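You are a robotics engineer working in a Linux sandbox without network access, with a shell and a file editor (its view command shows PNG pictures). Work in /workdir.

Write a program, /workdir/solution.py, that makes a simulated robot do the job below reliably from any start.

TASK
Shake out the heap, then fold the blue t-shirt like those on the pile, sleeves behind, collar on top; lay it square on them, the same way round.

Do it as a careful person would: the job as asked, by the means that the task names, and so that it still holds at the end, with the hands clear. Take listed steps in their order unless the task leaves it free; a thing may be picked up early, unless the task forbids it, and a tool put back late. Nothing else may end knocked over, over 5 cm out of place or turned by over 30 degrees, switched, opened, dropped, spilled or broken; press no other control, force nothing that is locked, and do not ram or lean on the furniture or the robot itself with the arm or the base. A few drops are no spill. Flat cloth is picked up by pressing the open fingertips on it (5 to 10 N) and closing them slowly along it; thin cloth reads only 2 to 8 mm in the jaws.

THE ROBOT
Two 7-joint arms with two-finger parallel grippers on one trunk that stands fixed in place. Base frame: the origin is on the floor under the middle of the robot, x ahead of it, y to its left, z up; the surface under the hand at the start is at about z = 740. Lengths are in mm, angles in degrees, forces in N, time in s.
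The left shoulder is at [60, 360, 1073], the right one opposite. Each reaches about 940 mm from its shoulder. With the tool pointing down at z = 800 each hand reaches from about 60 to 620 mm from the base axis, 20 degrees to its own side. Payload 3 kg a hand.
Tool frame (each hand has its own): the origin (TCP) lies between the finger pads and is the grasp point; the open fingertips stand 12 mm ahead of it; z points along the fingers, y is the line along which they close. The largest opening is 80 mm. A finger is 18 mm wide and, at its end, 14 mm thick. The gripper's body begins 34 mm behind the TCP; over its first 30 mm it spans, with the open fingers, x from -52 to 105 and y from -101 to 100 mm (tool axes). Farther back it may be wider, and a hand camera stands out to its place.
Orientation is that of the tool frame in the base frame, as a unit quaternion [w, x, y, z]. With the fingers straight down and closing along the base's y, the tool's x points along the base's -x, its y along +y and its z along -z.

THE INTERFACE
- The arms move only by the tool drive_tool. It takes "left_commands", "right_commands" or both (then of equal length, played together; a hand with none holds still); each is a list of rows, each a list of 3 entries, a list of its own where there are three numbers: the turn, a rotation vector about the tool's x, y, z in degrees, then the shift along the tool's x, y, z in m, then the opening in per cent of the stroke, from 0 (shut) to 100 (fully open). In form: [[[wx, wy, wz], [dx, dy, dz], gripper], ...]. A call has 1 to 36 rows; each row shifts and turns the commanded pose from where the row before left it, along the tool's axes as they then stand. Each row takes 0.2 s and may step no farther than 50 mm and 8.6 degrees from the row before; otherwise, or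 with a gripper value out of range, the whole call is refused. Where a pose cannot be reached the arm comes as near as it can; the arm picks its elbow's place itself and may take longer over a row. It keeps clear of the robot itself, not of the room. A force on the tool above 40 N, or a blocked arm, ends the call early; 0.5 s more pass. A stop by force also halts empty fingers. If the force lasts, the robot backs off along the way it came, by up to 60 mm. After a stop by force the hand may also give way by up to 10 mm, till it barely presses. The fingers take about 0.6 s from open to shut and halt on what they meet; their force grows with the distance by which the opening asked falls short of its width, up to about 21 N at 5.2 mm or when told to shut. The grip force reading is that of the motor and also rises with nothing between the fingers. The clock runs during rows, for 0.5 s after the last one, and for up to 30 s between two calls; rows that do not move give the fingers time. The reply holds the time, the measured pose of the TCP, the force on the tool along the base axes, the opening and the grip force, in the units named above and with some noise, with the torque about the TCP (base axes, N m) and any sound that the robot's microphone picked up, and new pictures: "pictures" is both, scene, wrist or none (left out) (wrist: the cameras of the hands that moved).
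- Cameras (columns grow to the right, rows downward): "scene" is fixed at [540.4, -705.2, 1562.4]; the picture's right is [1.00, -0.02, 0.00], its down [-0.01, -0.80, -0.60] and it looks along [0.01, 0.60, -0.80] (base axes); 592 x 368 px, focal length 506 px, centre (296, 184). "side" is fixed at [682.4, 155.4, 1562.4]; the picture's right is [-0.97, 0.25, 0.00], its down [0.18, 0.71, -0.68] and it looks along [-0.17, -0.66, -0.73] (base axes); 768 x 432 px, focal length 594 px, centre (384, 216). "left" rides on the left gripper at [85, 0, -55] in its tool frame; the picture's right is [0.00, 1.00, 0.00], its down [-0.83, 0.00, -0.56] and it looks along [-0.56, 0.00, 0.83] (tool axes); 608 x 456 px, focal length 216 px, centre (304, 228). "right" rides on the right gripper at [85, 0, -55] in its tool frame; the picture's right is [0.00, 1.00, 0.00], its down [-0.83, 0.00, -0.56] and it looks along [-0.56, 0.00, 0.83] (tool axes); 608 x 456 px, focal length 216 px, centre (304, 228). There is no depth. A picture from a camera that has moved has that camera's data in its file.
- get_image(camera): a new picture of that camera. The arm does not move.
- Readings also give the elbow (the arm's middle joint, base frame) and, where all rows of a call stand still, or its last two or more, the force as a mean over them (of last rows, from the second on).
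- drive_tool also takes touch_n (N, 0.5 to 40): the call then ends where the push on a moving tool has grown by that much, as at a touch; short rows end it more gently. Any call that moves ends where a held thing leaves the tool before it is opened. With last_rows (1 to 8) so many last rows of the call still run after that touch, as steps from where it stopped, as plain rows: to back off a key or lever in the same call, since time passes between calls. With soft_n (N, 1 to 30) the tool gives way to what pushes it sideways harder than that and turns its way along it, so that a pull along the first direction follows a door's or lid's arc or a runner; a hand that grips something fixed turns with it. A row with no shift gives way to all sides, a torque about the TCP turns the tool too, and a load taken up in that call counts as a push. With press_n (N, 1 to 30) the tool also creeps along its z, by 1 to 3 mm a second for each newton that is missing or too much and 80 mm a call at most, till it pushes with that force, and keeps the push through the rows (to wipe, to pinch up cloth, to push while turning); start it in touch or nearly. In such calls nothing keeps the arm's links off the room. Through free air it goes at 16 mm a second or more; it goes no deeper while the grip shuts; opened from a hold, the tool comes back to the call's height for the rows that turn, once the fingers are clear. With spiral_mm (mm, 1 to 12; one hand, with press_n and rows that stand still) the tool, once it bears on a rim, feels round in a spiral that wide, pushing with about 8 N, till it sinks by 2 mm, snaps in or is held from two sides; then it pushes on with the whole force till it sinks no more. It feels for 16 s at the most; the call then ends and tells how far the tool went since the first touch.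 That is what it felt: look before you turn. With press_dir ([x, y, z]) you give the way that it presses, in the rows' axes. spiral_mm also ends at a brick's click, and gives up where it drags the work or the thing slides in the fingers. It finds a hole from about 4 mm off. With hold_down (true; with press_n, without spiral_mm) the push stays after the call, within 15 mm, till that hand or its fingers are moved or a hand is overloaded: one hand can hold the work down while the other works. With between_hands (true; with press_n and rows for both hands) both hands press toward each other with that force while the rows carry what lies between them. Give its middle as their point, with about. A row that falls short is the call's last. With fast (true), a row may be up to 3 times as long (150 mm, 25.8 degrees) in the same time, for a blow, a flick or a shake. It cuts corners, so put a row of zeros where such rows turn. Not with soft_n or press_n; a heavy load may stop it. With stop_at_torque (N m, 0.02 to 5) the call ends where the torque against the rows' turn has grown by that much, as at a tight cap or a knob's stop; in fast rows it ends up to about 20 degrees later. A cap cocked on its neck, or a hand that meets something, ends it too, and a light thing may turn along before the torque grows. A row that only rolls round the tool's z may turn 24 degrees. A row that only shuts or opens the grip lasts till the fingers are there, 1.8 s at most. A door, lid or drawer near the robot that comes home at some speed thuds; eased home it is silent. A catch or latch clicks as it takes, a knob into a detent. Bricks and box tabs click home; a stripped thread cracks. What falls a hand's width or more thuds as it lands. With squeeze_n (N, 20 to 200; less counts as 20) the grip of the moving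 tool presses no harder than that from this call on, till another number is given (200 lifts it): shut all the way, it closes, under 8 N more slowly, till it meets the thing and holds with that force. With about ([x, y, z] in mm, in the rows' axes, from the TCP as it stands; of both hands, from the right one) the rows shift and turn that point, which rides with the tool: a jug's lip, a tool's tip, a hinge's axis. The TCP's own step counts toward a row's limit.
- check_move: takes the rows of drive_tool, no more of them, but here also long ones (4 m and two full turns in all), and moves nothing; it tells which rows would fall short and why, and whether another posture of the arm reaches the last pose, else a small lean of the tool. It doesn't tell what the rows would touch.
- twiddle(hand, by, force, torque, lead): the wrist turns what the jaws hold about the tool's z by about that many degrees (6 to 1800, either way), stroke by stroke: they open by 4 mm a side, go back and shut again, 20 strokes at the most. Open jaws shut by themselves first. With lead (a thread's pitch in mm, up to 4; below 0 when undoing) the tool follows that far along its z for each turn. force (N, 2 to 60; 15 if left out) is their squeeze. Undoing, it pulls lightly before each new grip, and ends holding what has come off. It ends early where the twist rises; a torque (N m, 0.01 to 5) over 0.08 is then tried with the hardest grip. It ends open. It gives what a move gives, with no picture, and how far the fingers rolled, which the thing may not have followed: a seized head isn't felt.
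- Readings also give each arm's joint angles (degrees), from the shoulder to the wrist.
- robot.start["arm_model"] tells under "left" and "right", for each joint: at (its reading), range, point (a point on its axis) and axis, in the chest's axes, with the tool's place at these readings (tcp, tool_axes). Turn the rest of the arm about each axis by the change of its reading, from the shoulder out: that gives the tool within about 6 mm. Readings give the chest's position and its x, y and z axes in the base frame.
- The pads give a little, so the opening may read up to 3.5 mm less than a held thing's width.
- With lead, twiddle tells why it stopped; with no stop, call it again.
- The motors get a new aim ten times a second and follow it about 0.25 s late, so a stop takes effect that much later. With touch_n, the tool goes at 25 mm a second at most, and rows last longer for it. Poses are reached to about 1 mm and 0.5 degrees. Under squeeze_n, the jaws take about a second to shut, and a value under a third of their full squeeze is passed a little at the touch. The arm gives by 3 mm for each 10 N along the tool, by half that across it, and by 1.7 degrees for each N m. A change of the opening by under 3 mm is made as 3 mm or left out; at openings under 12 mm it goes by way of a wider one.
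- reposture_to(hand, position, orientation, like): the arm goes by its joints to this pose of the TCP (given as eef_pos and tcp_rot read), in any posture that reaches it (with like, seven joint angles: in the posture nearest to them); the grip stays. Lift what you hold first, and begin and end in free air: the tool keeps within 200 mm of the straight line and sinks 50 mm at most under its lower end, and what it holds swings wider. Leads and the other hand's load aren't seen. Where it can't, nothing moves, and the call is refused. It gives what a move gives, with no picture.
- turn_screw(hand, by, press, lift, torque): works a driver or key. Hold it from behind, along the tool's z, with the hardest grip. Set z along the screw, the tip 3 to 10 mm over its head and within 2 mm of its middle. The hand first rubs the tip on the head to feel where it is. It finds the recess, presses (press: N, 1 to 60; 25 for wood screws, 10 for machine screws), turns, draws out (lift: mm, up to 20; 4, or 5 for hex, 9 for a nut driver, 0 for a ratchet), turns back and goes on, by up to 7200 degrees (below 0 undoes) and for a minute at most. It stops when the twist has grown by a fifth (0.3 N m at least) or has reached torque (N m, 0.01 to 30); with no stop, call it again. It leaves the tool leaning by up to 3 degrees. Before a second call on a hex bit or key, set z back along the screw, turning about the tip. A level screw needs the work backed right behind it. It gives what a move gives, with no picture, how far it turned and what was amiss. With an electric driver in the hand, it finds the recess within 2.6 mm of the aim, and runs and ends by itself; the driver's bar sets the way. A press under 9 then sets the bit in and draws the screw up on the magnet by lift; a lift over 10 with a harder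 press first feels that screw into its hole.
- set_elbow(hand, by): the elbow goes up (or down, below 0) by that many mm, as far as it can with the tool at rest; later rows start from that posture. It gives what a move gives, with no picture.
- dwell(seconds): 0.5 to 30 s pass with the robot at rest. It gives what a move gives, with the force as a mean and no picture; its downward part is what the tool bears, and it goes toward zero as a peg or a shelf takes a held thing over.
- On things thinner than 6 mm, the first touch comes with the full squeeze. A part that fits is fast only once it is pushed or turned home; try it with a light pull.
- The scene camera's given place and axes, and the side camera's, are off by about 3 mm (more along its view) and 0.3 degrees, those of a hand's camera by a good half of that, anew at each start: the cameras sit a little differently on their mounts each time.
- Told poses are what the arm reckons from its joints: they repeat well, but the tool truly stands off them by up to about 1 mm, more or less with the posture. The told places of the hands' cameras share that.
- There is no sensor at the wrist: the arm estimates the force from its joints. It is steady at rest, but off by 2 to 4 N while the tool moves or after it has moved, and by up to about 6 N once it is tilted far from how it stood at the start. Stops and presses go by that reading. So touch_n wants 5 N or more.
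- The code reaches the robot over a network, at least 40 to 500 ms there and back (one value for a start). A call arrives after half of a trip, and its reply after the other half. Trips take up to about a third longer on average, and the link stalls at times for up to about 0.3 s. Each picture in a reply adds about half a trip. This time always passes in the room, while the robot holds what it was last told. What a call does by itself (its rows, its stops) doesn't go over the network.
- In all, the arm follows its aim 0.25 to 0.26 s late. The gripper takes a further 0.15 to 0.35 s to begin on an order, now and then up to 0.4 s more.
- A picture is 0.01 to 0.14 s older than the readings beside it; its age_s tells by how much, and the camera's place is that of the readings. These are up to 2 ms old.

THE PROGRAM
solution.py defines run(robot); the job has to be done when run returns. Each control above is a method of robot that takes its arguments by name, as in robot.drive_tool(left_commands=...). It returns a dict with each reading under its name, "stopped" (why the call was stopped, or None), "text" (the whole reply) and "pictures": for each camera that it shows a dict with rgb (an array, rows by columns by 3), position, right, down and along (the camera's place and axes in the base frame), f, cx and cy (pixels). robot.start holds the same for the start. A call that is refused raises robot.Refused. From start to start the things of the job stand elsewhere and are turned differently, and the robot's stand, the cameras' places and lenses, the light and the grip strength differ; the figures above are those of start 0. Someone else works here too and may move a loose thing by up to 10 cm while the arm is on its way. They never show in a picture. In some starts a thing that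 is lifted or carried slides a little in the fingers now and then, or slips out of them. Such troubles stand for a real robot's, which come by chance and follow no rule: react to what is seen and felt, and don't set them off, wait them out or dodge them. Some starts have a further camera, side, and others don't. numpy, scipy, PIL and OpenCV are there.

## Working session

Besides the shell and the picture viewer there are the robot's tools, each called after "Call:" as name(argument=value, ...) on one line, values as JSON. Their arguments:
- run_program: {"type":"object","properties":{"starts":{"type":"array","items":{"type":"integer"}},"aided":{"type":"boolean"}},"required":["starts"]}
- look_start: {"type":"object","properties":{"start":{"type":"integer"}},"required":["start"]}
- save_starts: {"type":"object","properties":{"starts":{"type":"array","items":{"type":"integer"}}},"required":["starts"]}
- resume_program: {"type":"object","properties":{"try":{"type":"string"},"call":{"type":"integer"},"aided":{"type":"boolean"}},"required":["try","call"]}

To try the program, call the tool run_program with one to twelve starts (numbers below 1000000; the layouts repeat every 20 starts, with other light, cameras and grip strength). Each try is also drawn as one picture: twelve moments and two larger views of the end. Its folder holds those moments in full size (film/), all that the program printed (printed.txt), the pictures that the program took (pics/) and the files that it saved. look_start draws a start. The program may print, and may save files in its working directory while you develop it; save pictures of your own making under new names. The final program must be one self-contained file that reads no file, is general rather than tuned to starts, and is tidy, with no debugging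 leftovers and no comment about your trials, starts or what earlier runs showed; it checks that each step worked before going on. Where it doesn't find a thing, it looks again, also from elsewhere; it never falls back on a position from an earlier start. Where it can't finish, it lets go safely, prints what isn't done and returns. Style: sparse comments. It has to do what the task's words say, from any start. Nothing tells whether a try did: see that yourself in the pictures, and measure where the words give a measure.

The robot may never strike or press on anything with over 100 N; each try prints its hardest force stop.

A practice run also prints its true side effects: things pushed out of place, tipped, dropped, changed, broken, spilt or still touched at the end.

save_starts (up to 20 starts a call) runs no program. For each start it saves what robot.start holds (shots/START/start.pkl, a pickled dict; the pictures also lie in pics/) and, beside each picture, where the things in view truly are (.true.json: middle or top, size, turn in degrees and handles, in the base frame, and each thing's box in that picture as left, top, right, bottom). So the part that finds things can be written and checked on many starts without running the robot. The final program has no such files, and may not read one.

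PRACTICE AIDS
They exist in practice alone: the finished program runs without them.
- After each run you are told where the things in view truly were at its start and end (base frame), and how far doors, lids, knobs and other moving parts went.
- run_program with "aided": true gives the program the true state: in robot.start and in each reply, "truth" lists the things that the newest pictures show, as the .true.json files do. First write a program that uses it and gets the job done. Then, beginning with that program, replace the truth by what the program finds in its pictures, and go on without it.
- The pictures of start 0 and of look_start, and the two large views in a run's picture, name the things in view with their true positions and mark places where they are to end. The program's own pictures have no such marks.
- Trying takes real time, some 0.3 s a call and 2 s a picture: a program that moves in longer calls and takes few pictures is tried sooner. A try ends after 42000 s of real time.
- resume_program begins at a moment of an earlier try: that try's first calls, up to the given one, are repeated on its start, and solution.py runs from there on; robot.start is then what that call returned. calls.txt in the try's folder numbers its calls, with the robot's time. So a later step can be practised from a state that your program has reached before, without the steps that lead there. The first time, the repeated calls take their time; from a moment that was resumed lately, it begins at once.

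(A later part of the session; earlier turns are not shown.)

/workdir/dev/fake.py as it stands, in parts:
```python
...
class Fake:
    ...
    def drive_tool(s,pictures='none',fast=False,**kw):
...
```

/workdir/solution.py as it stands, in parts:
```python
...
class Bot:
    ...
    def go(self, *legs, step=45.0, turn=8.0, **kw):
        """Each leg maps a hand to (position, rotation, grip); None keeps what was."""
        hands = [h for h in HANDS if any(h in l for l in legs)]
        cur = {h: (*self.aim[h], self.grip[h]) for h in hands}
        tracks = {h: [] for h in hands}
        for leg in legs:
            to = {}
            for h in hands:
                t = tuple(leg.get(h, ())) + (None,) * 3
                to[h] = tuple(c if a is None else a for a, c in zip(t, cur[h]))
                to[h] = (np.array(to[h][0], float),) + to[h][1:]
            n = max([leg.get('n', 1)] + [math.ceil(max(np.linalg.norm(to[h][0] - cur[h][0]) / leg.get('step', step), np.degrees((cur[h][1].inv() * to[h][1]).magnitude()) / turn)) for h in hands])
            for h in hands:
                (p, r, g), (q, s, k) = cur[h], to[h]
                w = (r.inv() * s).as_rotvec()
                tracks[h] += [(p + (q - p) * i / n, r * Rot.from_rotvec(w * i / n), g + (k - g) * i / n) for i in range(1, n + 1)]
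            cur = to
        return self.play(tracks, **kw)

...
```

View /workdir/view/a.png

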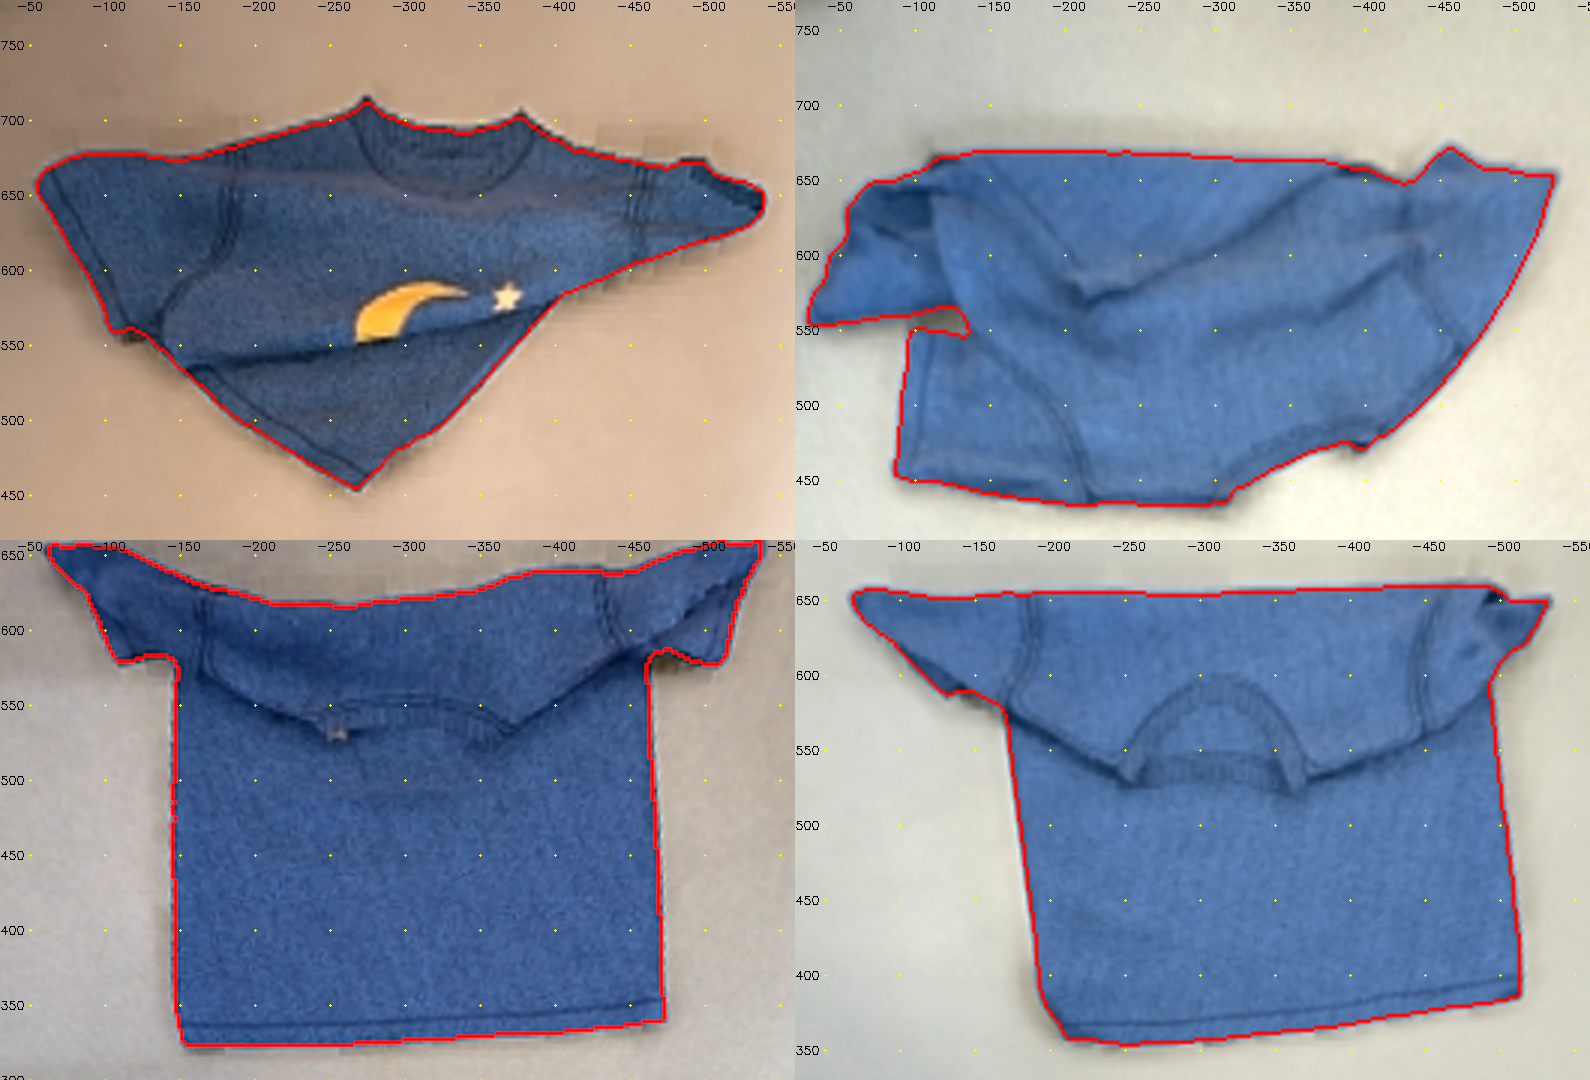

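```bash
cd /workdir
cat > dev/core.py <<'E'
import math

import cv2
import numpy as np
from scipy.spatial.transform import Rotation as Rot

HANDS = ('left', 'right')
TABLE = 740.0
TIP = 12.0                  # fingertips ahead of the TCP
SHELF = (690.0, 1320.0)     # x and z of the wall shelf's lower front edge


def vec(*a):
    return np.array(a, float)


def norm(v):
    return np.linalg.norm(v, axis=-1)


def unit(v):
    return np.asarray(v, float) / (norm(v) + 1e-9)


def heading(deg):
    return vec(math.cos(math.radians(deg)), math.sin(math.radians(deg)))


def bearing(v):
    return math.degrees(math.atan2(v[1], v[0]))


def across(v):
    return vec(-v[1], v[0])


def wrap(deg, half=180.0):
    return (deg + half) % (2 * half) - half


class Mishap(Exception):
    """A step did not work out; the job goes on from a new look."""


# ---------------------------------------------------------------- arms
# A pose is [x, y, z, yaw, lean of the fingers toward +x, lean toward +y].

DOWN = Rot.from_euler('y', 180, degrees=True)
LEANS = np.array([(a, b) for a in range(-30, 31, 3) for b in range(-30, 31, 3) if a * a + b * b <= 32 ** 2], float)
HAND_CORNERS = np.array([(105, 20, -34), (105, -20, -34), (-52, 20, -34), (-52, -20, -34),
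                         (25, 100, -34), (25, -100, -34), (-25, 100, -34), (-25, -100, -34)], float)


def attitude(yaw, lean):
    lean = np.asarray(lean, float)
    tilt = np.stack([lean[..., 1], -lean[..., 0], 0 * lean[..., 0]], -1)
    return Rot.from_rotvec(tilt, degrees=True) * Rot.from_euler('z', yaw, degrees=True) * DOWN


class Arms:
    def __init__(self, robot):
        self.robot = robot
        self.reply = robot.start
        chest = np.array(robot.start['chest position'], float)
        self.shoulder = {h: chest + robot.start['arm_model'][h]['point'][1] for h in HANDS}
        self.pose = {h: np.zeros(6) for h in HANDS}
        self.grip = {h: 0.0 if self.gap(h) < 12 else min(100.0, self.gap(h) / .8) for h in HANDS}
        self.raised = lambda xy: np.full(xy.shape[:-1], TABLE)
        self.read(robot.start)

    def gap(self, hand):
        return self.reply[hand + '_finger_gap']

    def push(self, hand):
        return self.reply.get(hand + '_mean force', self.reply[hand + '_ft_force'])[2]

    def read(self, reply):
        self.reply = reply
        for h in HANDS:
            w, x, y, z = reply[h + '_tcp_rot']
            r = Rot.from_quat([x, y, z, w])
            axis = r.apply([0, 0, 1])
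            lean = unit(axis[:2]) * math.degrees(math.acos(min(1.0, -axis[2])))
            yaw = bearing((r * DOWN.inv()).apply([1, 0, 0]) if norm(lean) < .01 else
                          (attitude(0, lean) * DOWN.inv()).inv().apply((r * DOWN.inv()).apply([1, 0, 0])))
            last = self.pose[h][3]
            self.pose[h] = vec(*reply[h + '_eef_pos'], last + wrap(yaw - last), *lean)

    def best_lean(self, hand, xy, z, yaw, level=False, like=(0, 0)):
        """The lean nearest to like that brings the place into reach, and by how much it still falls short.
        With level, both fingertips stay at one height."""
        leans = np.outer(np.arange(-30, 31, 2), heading(yaw)) if level else LEANS
        r = attitude(yaw, leans).as_matrix()
        p, axis = vec(*xy, z), r[:, :, 2]
        arm = p - 207 * axis - self.shoulder[hand]
        along = (arm * axis).sum(1)
        span = np.hypot(along, norm(arm - along[:, None] * axis) - 88)
        corners = p + np.einsum('nij,kj->nki', r, HAND_CORNERS)
        top = p - 300 * axis
        short = np.maximum.reduce([span - 700, 228 - span, (self.raised(corners[..., :2]) + 4 - corners[..., 2]).max(1),
                                   np.minimum(top[:, 0] + 75 - SHELF[0], top[:, 2] + 30 - SHELF[1]), 0 * span])
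        k = np.argmin(10 * short + norm(leans - like))
        return leans[k], short[k]

    def at(self, hand, xy, z, yaw, **kw):
        return vec(*xy, z, yaw, *self.best_lean(hand, xy, z, yaw, **kw)[0])

    def above(self, hand, height):
        x, y, z, yaw = self.pose[hand][:4]
        return self.at(hand, (x, y), z + height, yaw, like=self.pose[hand][4:])

    def plan(self):
        return Plan(self)


class Plan:
    """Collects rows for both hands and plays them."""

    def __init__(self, arms):
        self.arms = arms
        self.track = [(dict(arms.pose), dict(arms.grip))]
        self.hands = set()

    def through(self, *points, step=46.0, ease=True):
        way, cost = [self.track[-1][0]], [0.0]
        for point in points:
            self.hands |= set(point)
            moves = [point[h] - way[-1][h] for h in point]
            cost.append(cost[-1] + max(max(norm(d[:3]) / step, norm(d[3:]) / 8.0, 1e-3) for d in moves))
            way.append({**way[-1], **point})
        n = math.ceil(cost[-1] + 2 * ease)
        speed = np.minimum(np.minimum(np.arange(1, n + 1), np.arange(n, 0, -1)) / (3.0 if ease else 1.0), 1.0)
        for c in np.cumsum(speed) / speed.sum() * cost[-1]:
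            self.track.append(({h: vec(*(np.interp(c, cost, [w[h][k] for w in way]) for k in range(6))) for h in HANDS},
                               self.track[-1][1]))
        return self

    def wait(self, rows, hands=()):
        self.hands |= set(hands)
        self.track += [self.track[-1]] * rows
        return self

    def jaws(self, hands, gap, rows=0):
        """Sets the opening (mm) from the next row on."""
        self.hands |= set(hands)
        poses, grips = self.track[-1]
        nudged = {h: p + vec(0, 0, -.15 * (h in hands), 0, 0, 0) for h, p in poses.items()}
        self.track.append((nudged, {**grips, **{h: gap / .8 for h in hands}}))
        return self.wait(rows)

    def play(self, pictures='none', **options):
        arms, rows = self.arms, {}
        for h in self.hands:
            poses = np.array([t[0][h] for t in self.track])
            rots = [attitude(p[3], p[4:]) for p in poses]
            rows[h + '_commands'] = [[(rots[i].inv() * rots[i + 1]).as_rotvec(degrees=True).tolist(),
                                      (rots[i].inv().apply(poses[i + 1, :3] - poses[i, :3]) / 1000).tolist(),
                                      self.track[i + 1][1][h]] for i in range(len(poses) - 1)]
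        count = len(self.track) - 1
        for i in range(0, count, 36):
            end = min(i + 36, count)
            reply = arms.robot.drive_tool(pictures=pictures if end == count else 'none',
                                          **{k: r[i:end] for k, r in rows.items()}, **options)
            poses, arms.grip = self.track[end][0], dict(self.track[end][1])
            arms.pose = dict(poses)
            arms.read(reply)
            log_move(arms, self.hands, poses, end - i, options)  #dev
            if reply['stopped'] and 'touch_n' not in options:
                raise Mishap('the move was stopped: ' + str(reply['stopped']))
        if not options and any(norm(arms.pose[h][:3] - poses[h][:3]) > 25 for h in self.hands):
            raise Mishap('a hand fell short of its aim')
        return reply
E
cat > dev/see.py <<'E'


# ---------------------------------------------------------------- pictures
# Pictures are laid onto a map of the table: rows run toward -x, columns toward -y.

RES = 2.0
CORNER = vec(1000, 420)
MAP_SIZE = (400, 620)


def to_px(p):
    return ((CORNER - p) / RES)[..., ::-1]


def to_mm(q):
    return CORNER - RES * np.asarray(q, float)[..., ::-1]


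GRID = to_mm(np.dstack(np.meshgrid(np.arange(MAP_SIZE[1]), np.arange(MAP_SIZE[0]))))


def sample(image, px):
    px = np.asarray(px, 'f4')
    flat = px.reshape(-1, px.shape[-2], 2) if px.ndim > 1 else px.reshape(1, 1, 2)
    out = cv2.remap(image, flat, None, cv2.INTER_LINEAR, borderMode=cv2.BORDER_REPLICATE)
    return out.reshape(px.shape[:-1] + image.shape[2:])


def disc(radius):
    return cv2.getStructuringElement(cv2.MORPH_ELLIPSE, (2 * radius + 1,) * 2)


def largest(mask):
    out = np.zeros(mask.shape, 'u1')
    contours = cv2.findContours(mask.astype('u1'), cv2.RETR_EXTERNAL, cv2.CHAIN_APPROX_NONE)[0]
    if contours:
        cv2.drawContours(out, [max(contours, key=cv2.contourArea)], -1, 1, -1)
    return out


def outline(mask):
    return to_mm(max(cv2.findContours(mask, cv2.RETR_EXTERNAL, cv2.CHAIN_APPROX_NONE)[0], key=len)[:, 0])


def signed_distance(mask):
    inside, outside = (cv2.distanceTransform(m, cv2.DIST_L2, 5) for m in (mask, 1 - mask))
    return RES * (outside - inside + mask - .5).astype('f4')


class View:
    """A hand camera's picture, laid onto the level z and balanced on the table's colour."""

    def __init__(self, picture, z=TABLE + 4):
        d = np.dstack([GRID, np.full(MAP_SIZE, z)]) - picture['position']
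        depth = np.maximum(d @ picture['along'], 1e-3)
        u, v = (np.clip(d @ picture[k] / depth * picture['f'] + picture[c] - .5, -9, 9e3)
                for k, c in (('right', 'cx'), ('down', 'cy')))
        self.rgb = sample(picture['rgb'], np.dstack([u, v]))
        self.seen = (u >= 1) & (u < picture['rgb'].shape[1] - 2) & (v >= 1) & (v < picture['cy'] + 50)
        self.seen &= (GRID[..., 0] > 222) & (GRID[..., 1] < 400)
        tone = np.log(cv2.GaussianBlur(self.rgb.astype('f4'), (0, 0), .6) + 4)
        pool = tone[self.seen & (GRID[..., 1] < 280)][::7]
        pool = pool[pool[:, 1] >= np.percentile(pool[:, 1], 75)] if len(pool) else np.ones((1, 3))
        r, g, b = np.moveaxis(tone - np.median(pool, 0), -1, 0)
        self.light = (r + g + b) / 3
        self.blue = self.seen & (b - r > .32)
        self.yellow = self.seen & (r - b > .55) & (g - b > .4) & (r > -.75)
        self.red = self.seen & (r - g > .25) & (g - b < .25)


class Cloth:
    """The blue shirt's outline on the table, as far as all views agree on it."""

    def __init__(self, *views):
        self.views = views
        self.seen = np.any([v.seen for v in views], 0)
        self.mask = self.seen.astype('u1')
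        self.motif = np.zeros(MAP_SIZE, bool)
        for v in views:
            blue = largest(cv2.morphologyEx(v.blue.astype('u1'), cv2.MORPH_OPEN, disc(1)))
            motif = v.yellow & (cv2.morphologyEx(blue, cv2.MORPH_CLOSE, disc(25)) > 0)
            self.mask &= largest(cv2.morphologyEx(blue | motif, cv2.MORPH_CLOSE, disc(1))) | ~v.seen
            self.motif |= motif
        self.mask = largest(self.mask)
        self.area = self.mask.sum() * RES ** 2
        if self.area < 1500:
            raise Mishap('the shirt is not in view')
        self.edge = outline(self.mask)
        self.points = GRID[self.mask > 0]
        self.centre = self.points.mean(0)
        self.distance = signed_distance(self.mask)
        self.whole = not (cv2.dilate(self.mask, disc(2)) & ~self.seen).any()

    def outside(self, p):
        return sample(self.distance, to_px(p))

    def corner(self, p, radius=40.0):
        """How much of a disc round p is cloth, and the way out of the cloth."""
        near = self.points[norm(self.points - p) < radius]
        return len(near) * RES ** 2 / (math.pi * radius ** 2), unit(p - near.mean(0))

    def extreme(self, p, out, radius=45.0):
        near = self.edge[norm(self.edge - p) < radius]
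        if not len(near):
            return None
        reach = near @ out
        return near[reach > reach.max() - 2].mean(0)


# The shirt laid flat: across its width and up from the hem, about its middle.
HALF = vec((160, 0), (160, 246), (197, 226), (243, 312), (138, 383), (54, 420)) - (0, 210)
SHAPE = np.vstack([HALF, [(0, 198)], HALF[::-1] * (-1, 1)])
SHAPE_AT = vec(600, -200)
SHAPE_MASK = cv2.fillPoly(np.zeros(MAP_SIZE, 'u1'), [to_px(SHAPE + SHAPE_AT).round().astype('i4')], 1)
SHAPE_DISTANCE = signed_distance(SHAPE_MASK)
SHAPE_EDGE = (outline(SHAPE_MASK) - SHAPE_AT)[::8]
SIDES = (-1, 1)


def turned(p, angle):
    c, s = np.cos(angle), np.sin(angle)
    return np.stack([c * p[..., 0] - s * p[..., 1], s * p[..., 0] + c * p[..., 1]], -1)


def off_shape(p):
    return sample(SHAPE_DISTANCE, to_px(p + SHAPE_AT))


class Layout:
    """The shirt's shape with one straight fold at the most, fitted to an outline.
    Parameters: x, y, turn, the direction across the fold, the fold's distance from the middle."""

    def __init__(self, cloth):
        self.cloth = cloth
        self.edge = cloth.edge[np.linspace(0, len(cloth.edge) - 1, 110).astype(int)]
        rng = np.random.default_rng(0)
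        q = rng.uniform((0, 0, 0, 0, 0), (0, 0, 2 * math.pi, 2 * math.pi, 260), (9000, 5))
        self.settle(q)
        for count, rounds, spread in ((240, 14, 1.0), (40, 40, .5), (6, 60, .2)):
            q = q[np.argsort(self.misfit(q))[:count]]
            cost = self.misfit(q)
            for _ in range(rounds):
                trial = q + spread * rng.normal(size=(6,) + q.shape) * (12, 12, .08, .1, 14) * rng.random((6, count, 1))
                costs = self.misfit(trial.reshape(-1, 5)).reshape(6, count)
                better = costs.min(0) < cost
                q[better] = trial[costs.argmin(0), np.arange(count)][better]
                cost = np.minimum(cost, costs.min(0))
        self.q, self.error = q[np.argmin(cost)], cost.min()

    @staticmethod
    def beyond(p, q):
        n = np.stack([np.cos(q[..., 3:4]), np.sin(q[..., 3:4])], -1)
        return ((p * n).sum(-1) - q[..., 4:5])[..., None], n

    def place(self, p, q=None):
        q = self.q if q is None else q
        s, n = self.beyond(p, q)
        return turned(p - 2 * np.maximum(s, 0) * n, q[..., 2:3]) + q[..., None, :2]

    def settle(self, q):
        p = self.place(SHAPE_EDGE[::2], q)
        q[:, :2] += (self.edge.max(0) + self.edge.min(0) - p.max(1) - p.min(1)) / 2

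    def misfit(self, q):
        p = turned(self.edge - q[:, None, :2], -q[:, 2:3])
        s, n = self.beyond(p, q)
        off = np.maximum(s[..., 0], np.minimum(off_shape(p), off_shape(p - 2 * s * n)))
        spill = np.maximum(self.cloth.outside(self.place(SHAPE_EDGE, q)), 0)
        return np.sqrt((off ** 2).mean(1) + (spill ** 2).mean(1))

    def lies_alone(self, p):
        """Whether no distant part of the shirt lies on or under its point p."""
        s, n = self.beyond(p[None], self.q)
        return abs(s[0, 0]) < 60 or off_shape(p - 2 * s * n)[0] > 15

    def find(self, p, out):
        """Where the outline has the shirt's corner p, which points along out; None if it is covered."""
        guess, inner = self.place(np.stack([p, p - 70 * unit(out)]))
        return self.cloth.extreme(guess, unit(guess - inner)) if self.lies_alone(p) else None

    def hem(self):
        found = [self.find(HALF[0] * (s, 1), vec(s, -1)) for s in SIDES]
        return found if all(p is not None for p in found) and 260 < norm(found[0] - found[1]) < 350 else None

    def cuffs(self):
        found = [self.find(HALF[3] * (s, 1), vec(s, -.1)) for s in SIDES]
        return found if all(p is not None for p in found) and norm(found[0] - found[1]) > 220 else None
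E
cat > dev/devlib.py <<'E'


import os, time, json, traceback
T0 = time.time()
NO = int(os.getcwd().split('start')[-1].split('_')[0]) if 'start' in os.getcwd() else int(os.environ.get('NO', 0))
SNAPS = [0]


def log(*a):
    with open('log.txt', 'a') as f:
        print(*[np.round(x, 1).tolist() if isinstance(x, (np.ndarray, float, np.floating)) else x for x in a], file=f)


def log_move(arms, hands, poses, n, options):
    r = arms.reply
    arms.calls = getattr(arms, 'calls', 0) + 1
    s = ' | '.join(f"{h[0]} {arms.pose[h].round().astype(int).tolist()} err {(arms.pose[h] - poses[h])[:3].round().astype(int).tolist()} gap {arms.gap(h)} F {np.round(r[h + '_ft_force']).astype(int).tolist()}" for h in sorted(hands))
    log(f"  #{arms.calls} [{r['time']:.1f} real {time.time() - T0:.0f}] n={n} {s} {options or ''} {r['stopped'] or ''}")
    extra = [l for l in r['text'].split('\n') if not l.startswith(('left', 'right', 'chest', 'time'))]
    if extra: log('     TEXT', extra)
    for t in r.get('truth') or []:
        if t['name'].startswith('blue'):
            log('     truth', {k: v for k, v in t.items() if k not in ('name', 'box', 'corners')})


def snap(name, cloth, lines=(), dots=()):
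    im = cloth.views[0].rgb.copy()
    im = np.clip(im * (200 / np.percentile(im[cloth.views[0].seen], 80)), 0, 255).astype('u1')
    cv2.drawContours(im, cv2.findContours(cloth.mask, 0, 1)[0], -1, (255, 0, 0), 1)
    for l in lines:
        cv2.polylines(im, [to_px(np.asarray(l)).round().astype('i4')], True, (0, 255, 0), 1)
    for p in dots:
        if p is not None: cv2.circle(im, tuple(to_px(p).round().astype(int).tolist()), 4, (255, 0, 255), 1)
    SNAPS[0] += 1
    cv2.imwrite(f'm{SNAPS[0]:02d}_{name}.png', im[..., ::-1])


def load_pic(path):
    p = {k: np.array(v) if isinstance(v, list) else v for k, v in json.load(open(path[:-4] + '.json')).items()}
    p['rgb'] = cv2.imread(path)[..., ::-1].copy()
    return p
E
cat > dev/lib.py <<'E'
exec(''.join(open(f'/workdir/dev/{n}.py').read() for n in ('core','see','devlib')))
import glob,sys
def crop(im,x0,x1,y0,y1,sc=1):
    a,b=to_px(vec(x1,y1)).astype(int),to_px(vec(x0,y0)).astype(int)
    return cv2.resize(im[a[1]:b[1],a[0]:b[0]],None,fx=sc,fy=sc,interpolation=cv2.INTER_CUBIC if sc>1 else cv2.INTER_AREA)
def tile(ims,cols,out='/workdir/view/a.png'):
    ims=list(ims)
    while len(ims)%cols: ims.append(ims[0]*0)
    cv2.imwrite(out,np.vstack([np.hstack(ims[i:i+cols]) for i in range(0,len(ims),cols)]))
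def label(im,t): cv2.putText(im,t,(3,13),0,.45,(0,0,255),1); return im
def runs(r): return sorted(glob.glob(f'/workdir/runs/{r}_start*'),key=lambda d:int(d.split('start')[-1]))
E
cat > dev/t_fit.py <<'E'
exec(open('/workdir/dev/lib.py').read())
os.chdir('/tmp'); ims=[]
for d in runs('004'):
    c=Cloth(View(load_pic(sorted(glob.glob(d+'/pics/*right.png'))[-1])))
    t=time.time(); L=Layout(c); h,k=L.hem(),L.cuffs()
    print(d[-7:],round(time.time()-t,1),'err',L.error.round(1),L.q.round(1),h is not None,k is not None,c.motif.sum()*4,c.area)
    SNAPS[0]=0; snap('t',c,[L.place(SHAPE_EDGE)],(h or k or []))
    ims.append(label(crop(cv2.imread('m01_t.png'),220,760,-600,0,1.2),d[-7:]+' %.1f'%L.error))
tile(ims,4)
E
python3 dev/t_fit.py
```

```text
_start0 0.8 err 31.9 [ 274.6 -279.9    4.1    5.4  -11.4] True False 0 55004.0
_start1 0.8 err 35.3 [ 247.5 -201.5    1.8    1.3    6.7] False False 348 55808.0
_start2 0.7 err 8.2 [ 644.3 -271.5    2.     4.3   24.4] False True 0 87724.0
_start3 0.8 err 10.5 [ 545.5 -304.9    4.7    1.6   94.1] True True 0 105484.0
_start4 0.8 err 8.5 [ 375.8 -304.     1.6    1.6   80.1] True True 0 95668.0
_start6 0.8 err 22.1 [ 696.7 -280.3    4.     2.3    8.9] True True 928 64792.0
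_start7 0.8 err 7.5 [ 588.2 -281.2    4.6    1.6   83.5] True True 0 100236.0
_start8 0.7 err 7.1 [ 395.4 -314.2    1.5    1.6   87.6] True True 0 101828.0
start10 0.7 err 6.4 [ 558.8 -297.2    4.7    1.6   88.4] True True 0 102712.0
start15 0.8 err 6.4 [ 583.1 -304.4    4.7    1.5   85.1] True True 0 102020.0
start17 0.8 err 7.9 [ 386.4 -274.6    1.7    1.5   93.1] True True 0 103616.0
start19 0.7 err 8.7 [ 576.5 -328.3    4.8    1.5   84.3] True True 0 101160.0
```

View /workdir/view/a.png

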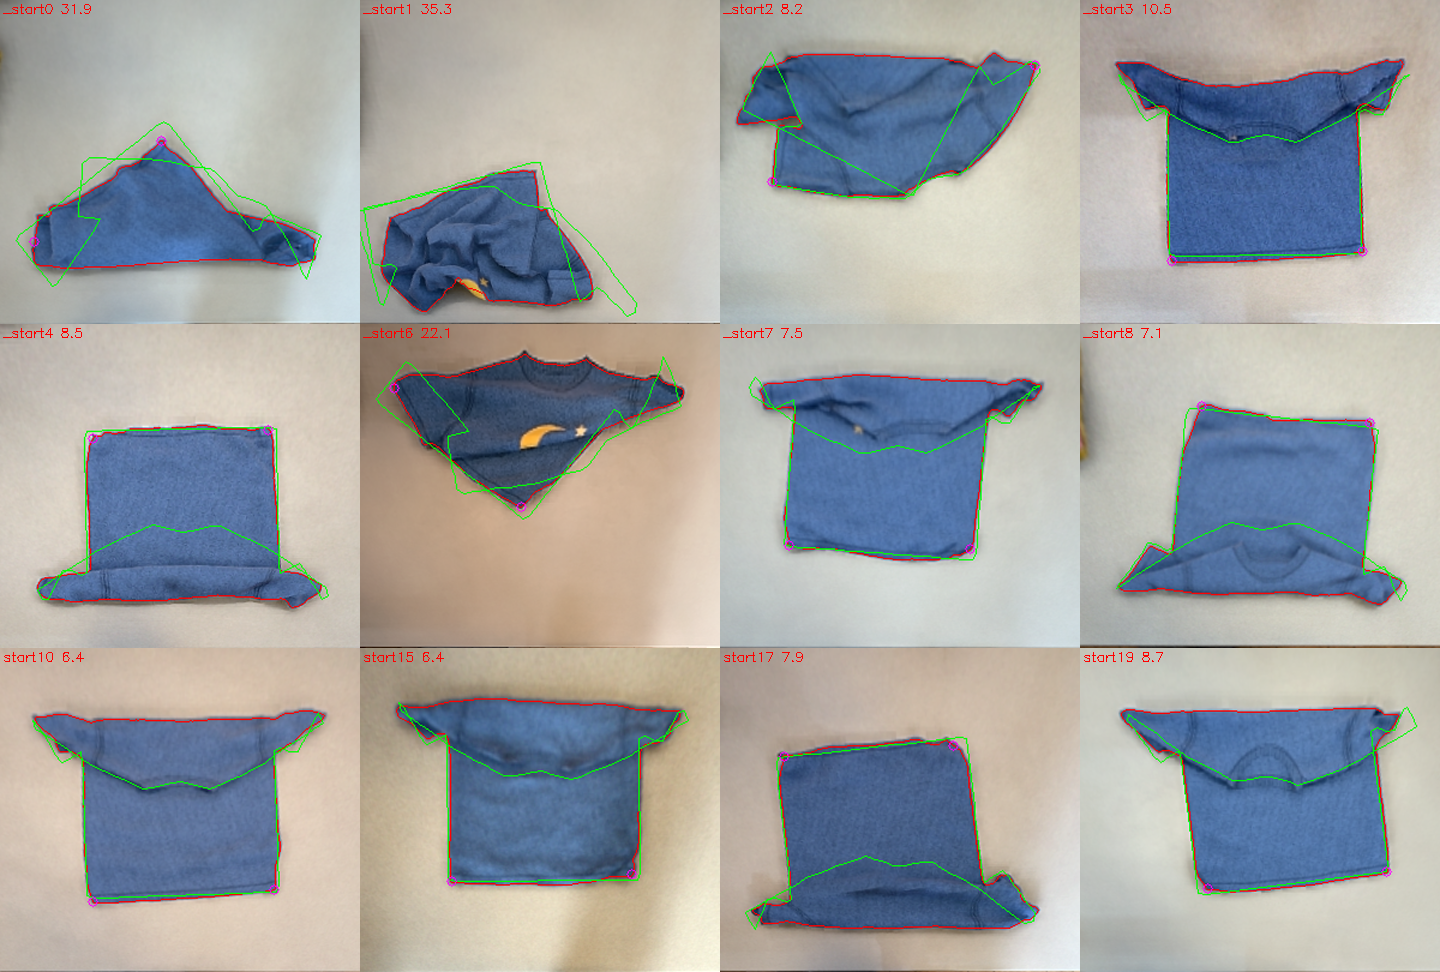

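```bash
cd /workdir; ls; ls dev; cat dev/core.py
```

```text
dev
pics
runs
shots
solution.py
start0
view
base.py
core.py
devlib.py
e1.py
e2.py
e3.py
fake.py
kin.py
lib.py
ortho.py
see.py
sheet.py
sheet0.py
t_fit.py
t_seg.py
util.py
vis.py
import math

import cv2
import numpy as np
from scipy.spatial.transform import Rotation as Rot

HANDS = ('left', 'right')
TABLE = 740.0
TIP = 12.0                  # fingertips ahead of the TCP
SHELF = (690.0, 1320.0)     # x and z of the wall shelf's lower front edge


def vec(*a):
    return np.array(a, float)


def norm(v):
    return np.linalg.norm(v, axis=-1)


def unit(v):
    return np.asarray(v, float) / (norm(v) + 1e-9)


def heading(deg):
    return vec(math.cos(math.radians(deg)), math.sin(math.radians(deg)))


def bearing(v):
    return math.degrees(math.atan2(v[1], v[0]))


def across(v):
    return vec(-v[1], v[0])


def wrap(deg, half=180.0):
    return (deg + half) % (2 * half) - half


class Mishap(Exception):
    """A step did not work out; the job goes on from a new look."""


# ---------------------------------------------------------------- arms
# A pose is [x, y, z, yaw, lean of the fingers toward +x, lean toward +y].

DOWN = Rot.from_euler('y', 180, degrees=True)
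LEANS = np.array([(a, b) for a in range(-30, 31, 3) for b in range(-30, 31, 3) if a * a + b * b <= 32 ** 2], float)
HAND_CORNERS = np.array([(105, 20, -34), (105, -20, -34), (-52, 20, -34), (-52, -20, -34),
                         (25, 100, -34), (25, -100, -34), (-25, 100, -34), (-25, -100, -34)], float)


def attitude(yaw, lean):
    lean = np.asarray(lean, float)
    tilt = np.stack([lean[..., 1], -lean[..., 0], 0 * lean[..., 0]], -1)
    return Rot.from_rotvec(tilt, degrees=True) * Rot.from_euler('z', yaw, degrees=True) * DOWN


class Arms:
    def __init__(self, robot):
        self.robot = robot
        self.reply = robot.start
        chest = np.array(robot.start['chest position'], float)
        self.shoulder = {h: chest + robot.start['arm_model'][h]['point'][1] for h in HANDS}
        self.pose = {h: np.zeros(6) for h in HANDS}
        self.grip = {h: 0.0 if self.gap(h) < 12 else min(100.0, self.gap(h) / .8) for h in HANDS}
        self.raised = lambda xy: np.full(xy.shape[:-1], TABLE)
        self.read(robot.start)

    def gap(self, hand):
        return self.reply[hand + '_finger_gap']

    def push(self, hand):
        return self.reply.get(hand + '_mean force', self.reply[hand + '_ft_force'])[2]

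    def read(self, reply):
        self.reply = reply
        for h in HANDS:
            w, x, y, z = reply[h + '_tcp_rot']
            r = Rot.from_quat([x, y, z, w])
            axis = r.apply([0, 0, 1])
            lean = unit(axis[:2]) * math.degrees(math.acos(min(1.0, -axis[2])))
            yaw = bearing((r * DOWN.inv()).apply([1, 0, 0]) if norm(lean) < .01 else
                          (attitude(0, lean) * DOWN.inv()).inv().apply((r * DOWN.inv()).apply([1, 0, 0])))
            last = self.pose[h][3]
            self.pose[h] = vec(*reply[h + '_eef_pos'], last + wrap(yaw - last), *lean)

    def best_lean(self, hand, xy, z, yaw, level=False, like=(0, 0)):
        """The lean nearest to like that brings the place into reach, and by how much it still falls short.
        With level, both fingertips stay at one height."""
        leans = np.outer(np.arange(-30, 31, 2), heading(yaw)) if level else LEANS
        r = attitude(yaw, leans).as_matrix()
        p, axis = vec(*xy, z), r[:, :, 2]
        arm = p - 207 * axis - self.shoulder[hand]
        along = (arm * axis).sum(1)
        span = np.hypot(along, norm(arm - along[:, None] * axis) - 88)
        corners = p + np.einsum('nij,kj->nki', r, HAND_CORNERS)
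        top = p - 300 * axis
        short = np.maximum.reduce([span - 700, 228 - span, (self.raised(corners[..., :2]) + 4 - corners[..., 2]).max(1),
                                   np.minimum(top[:, 0] + 75 - SHELF[0], top[:, 2] + 30 - SHELF[1]), 0 * span])
        k = np.argmin(10 * short + norm(leans - like))
        return leans[k], short[k]

    def at(self, hand, xy, z, yaw, **kw):
        return vec(*xy, z, yaw, *self.best_lean(hand, xy, z, yaw, **kw)[0])

    def above(self, hand, height):
        x, y, z, yaw = self.pose[hand][:4]
        return self.at(hand, (x, y), z + height, yaw, like=self.pose[hand][4:])

    def plan(self):
        return Plan(self)


class Plan:
    """Collects rows for both hands and plays them."""

    def __init__(self, arms):
        self.arms = arms
        self.track = [(dict(arms.pose), dict(arms.grip))]
        self.hands = set()

    def through(self, *points, step=46.0, ease=True):
        way, cost = [self.track[-1][0]], [0.0]
        for point in points:
            self.hands |= set(point)
            moves = [point[h] - way[-1][h] for h in point]
            cost.append(cost[-1] + max(max(norm(d[:3]) / step, norm(d[3:]) / 8.0, 1e-3) for d in moves))
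            way.append({**way[-1], **point})
        n = math.ceil(cost[-1] + 2 * ease)
        speed = np.minimum(np.minimum(np.arange(1, n + 1), np.arange(n, 0, -1)) / (3.0 if ease else 1.0), 1.0)
        for c in np.cumsum(speed) / speed.sum() * cost[-1]:
            self.track.append(({h: vec(*(np.interp(c, cost, [w[h][k] for w in way]) for k in range(6))) for h in HANDS},
                               self.track[-1][1]))
        return self

    def wait(self, rows, hands=()):
        self.hands |= set(hands)
        self.track += [self.track[-1]] * rows
        return self

    def jaws(self, hands, gap, rows=0):
        """Sets the opening (mm) from the next row on."""
        self.hands |= set(hands)
        poses, grips = self.track[-1]
        nudged = {h: p + vec(0, 0, -.15 * (h in hands), 0, 0, 0) for h, p in poses.items()}
        self.track.append((nudged, {**grips, **{h: gap / .8 for h in hands}}))
        return self.wait(rows)

    def play(self, pictures='none', **options):
        arms, rows = self.arms, {}
        for h in self.hands:
            poses = np.array([t[0][h] for t in self.track])
            rots = [attitude(p[3], p[4:]) for p in poses]
            rows[h + '_commands'] = [[(rots[i].inv() * rots[i + 1]).as_rotvec(degrees=True).tolist(),
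                                      (rots[i].inv().apply(poses[i + 1, :3] - poses[i, :3]) / 1000).tolist(),
                                      self.track[i + 1][1][h]] for i in range(len(poses) - 1)]
        count = len(self.track) - 1
        for i in range(0, count, 36):
            end = min(i + 36, count)
            reply = arms.robot.drive_tool(pictures=pictures if end == count else 'none',
                                          **{k: r[i:end] for k, r in rows.items()}, **options)
            poses, arms.grip = self.track[end][0], dict(self.track[end][1])
            arms.pose = dict(poses)
            arms.read(reply)
            log_move(arms, self.hands, poses, end - i, options)  #dev
            if reply['stopped'] and 'touch_n' not in options:
                raise Mishap('the move was stopped: ' + str(reply['stopped']))
        if not options and any(norm(arms.pose[h][:3] - poses[h][:3]) > 25 for h in self.hands):
            raise Mishap('a hand fell short of its aim')
        return reply
```

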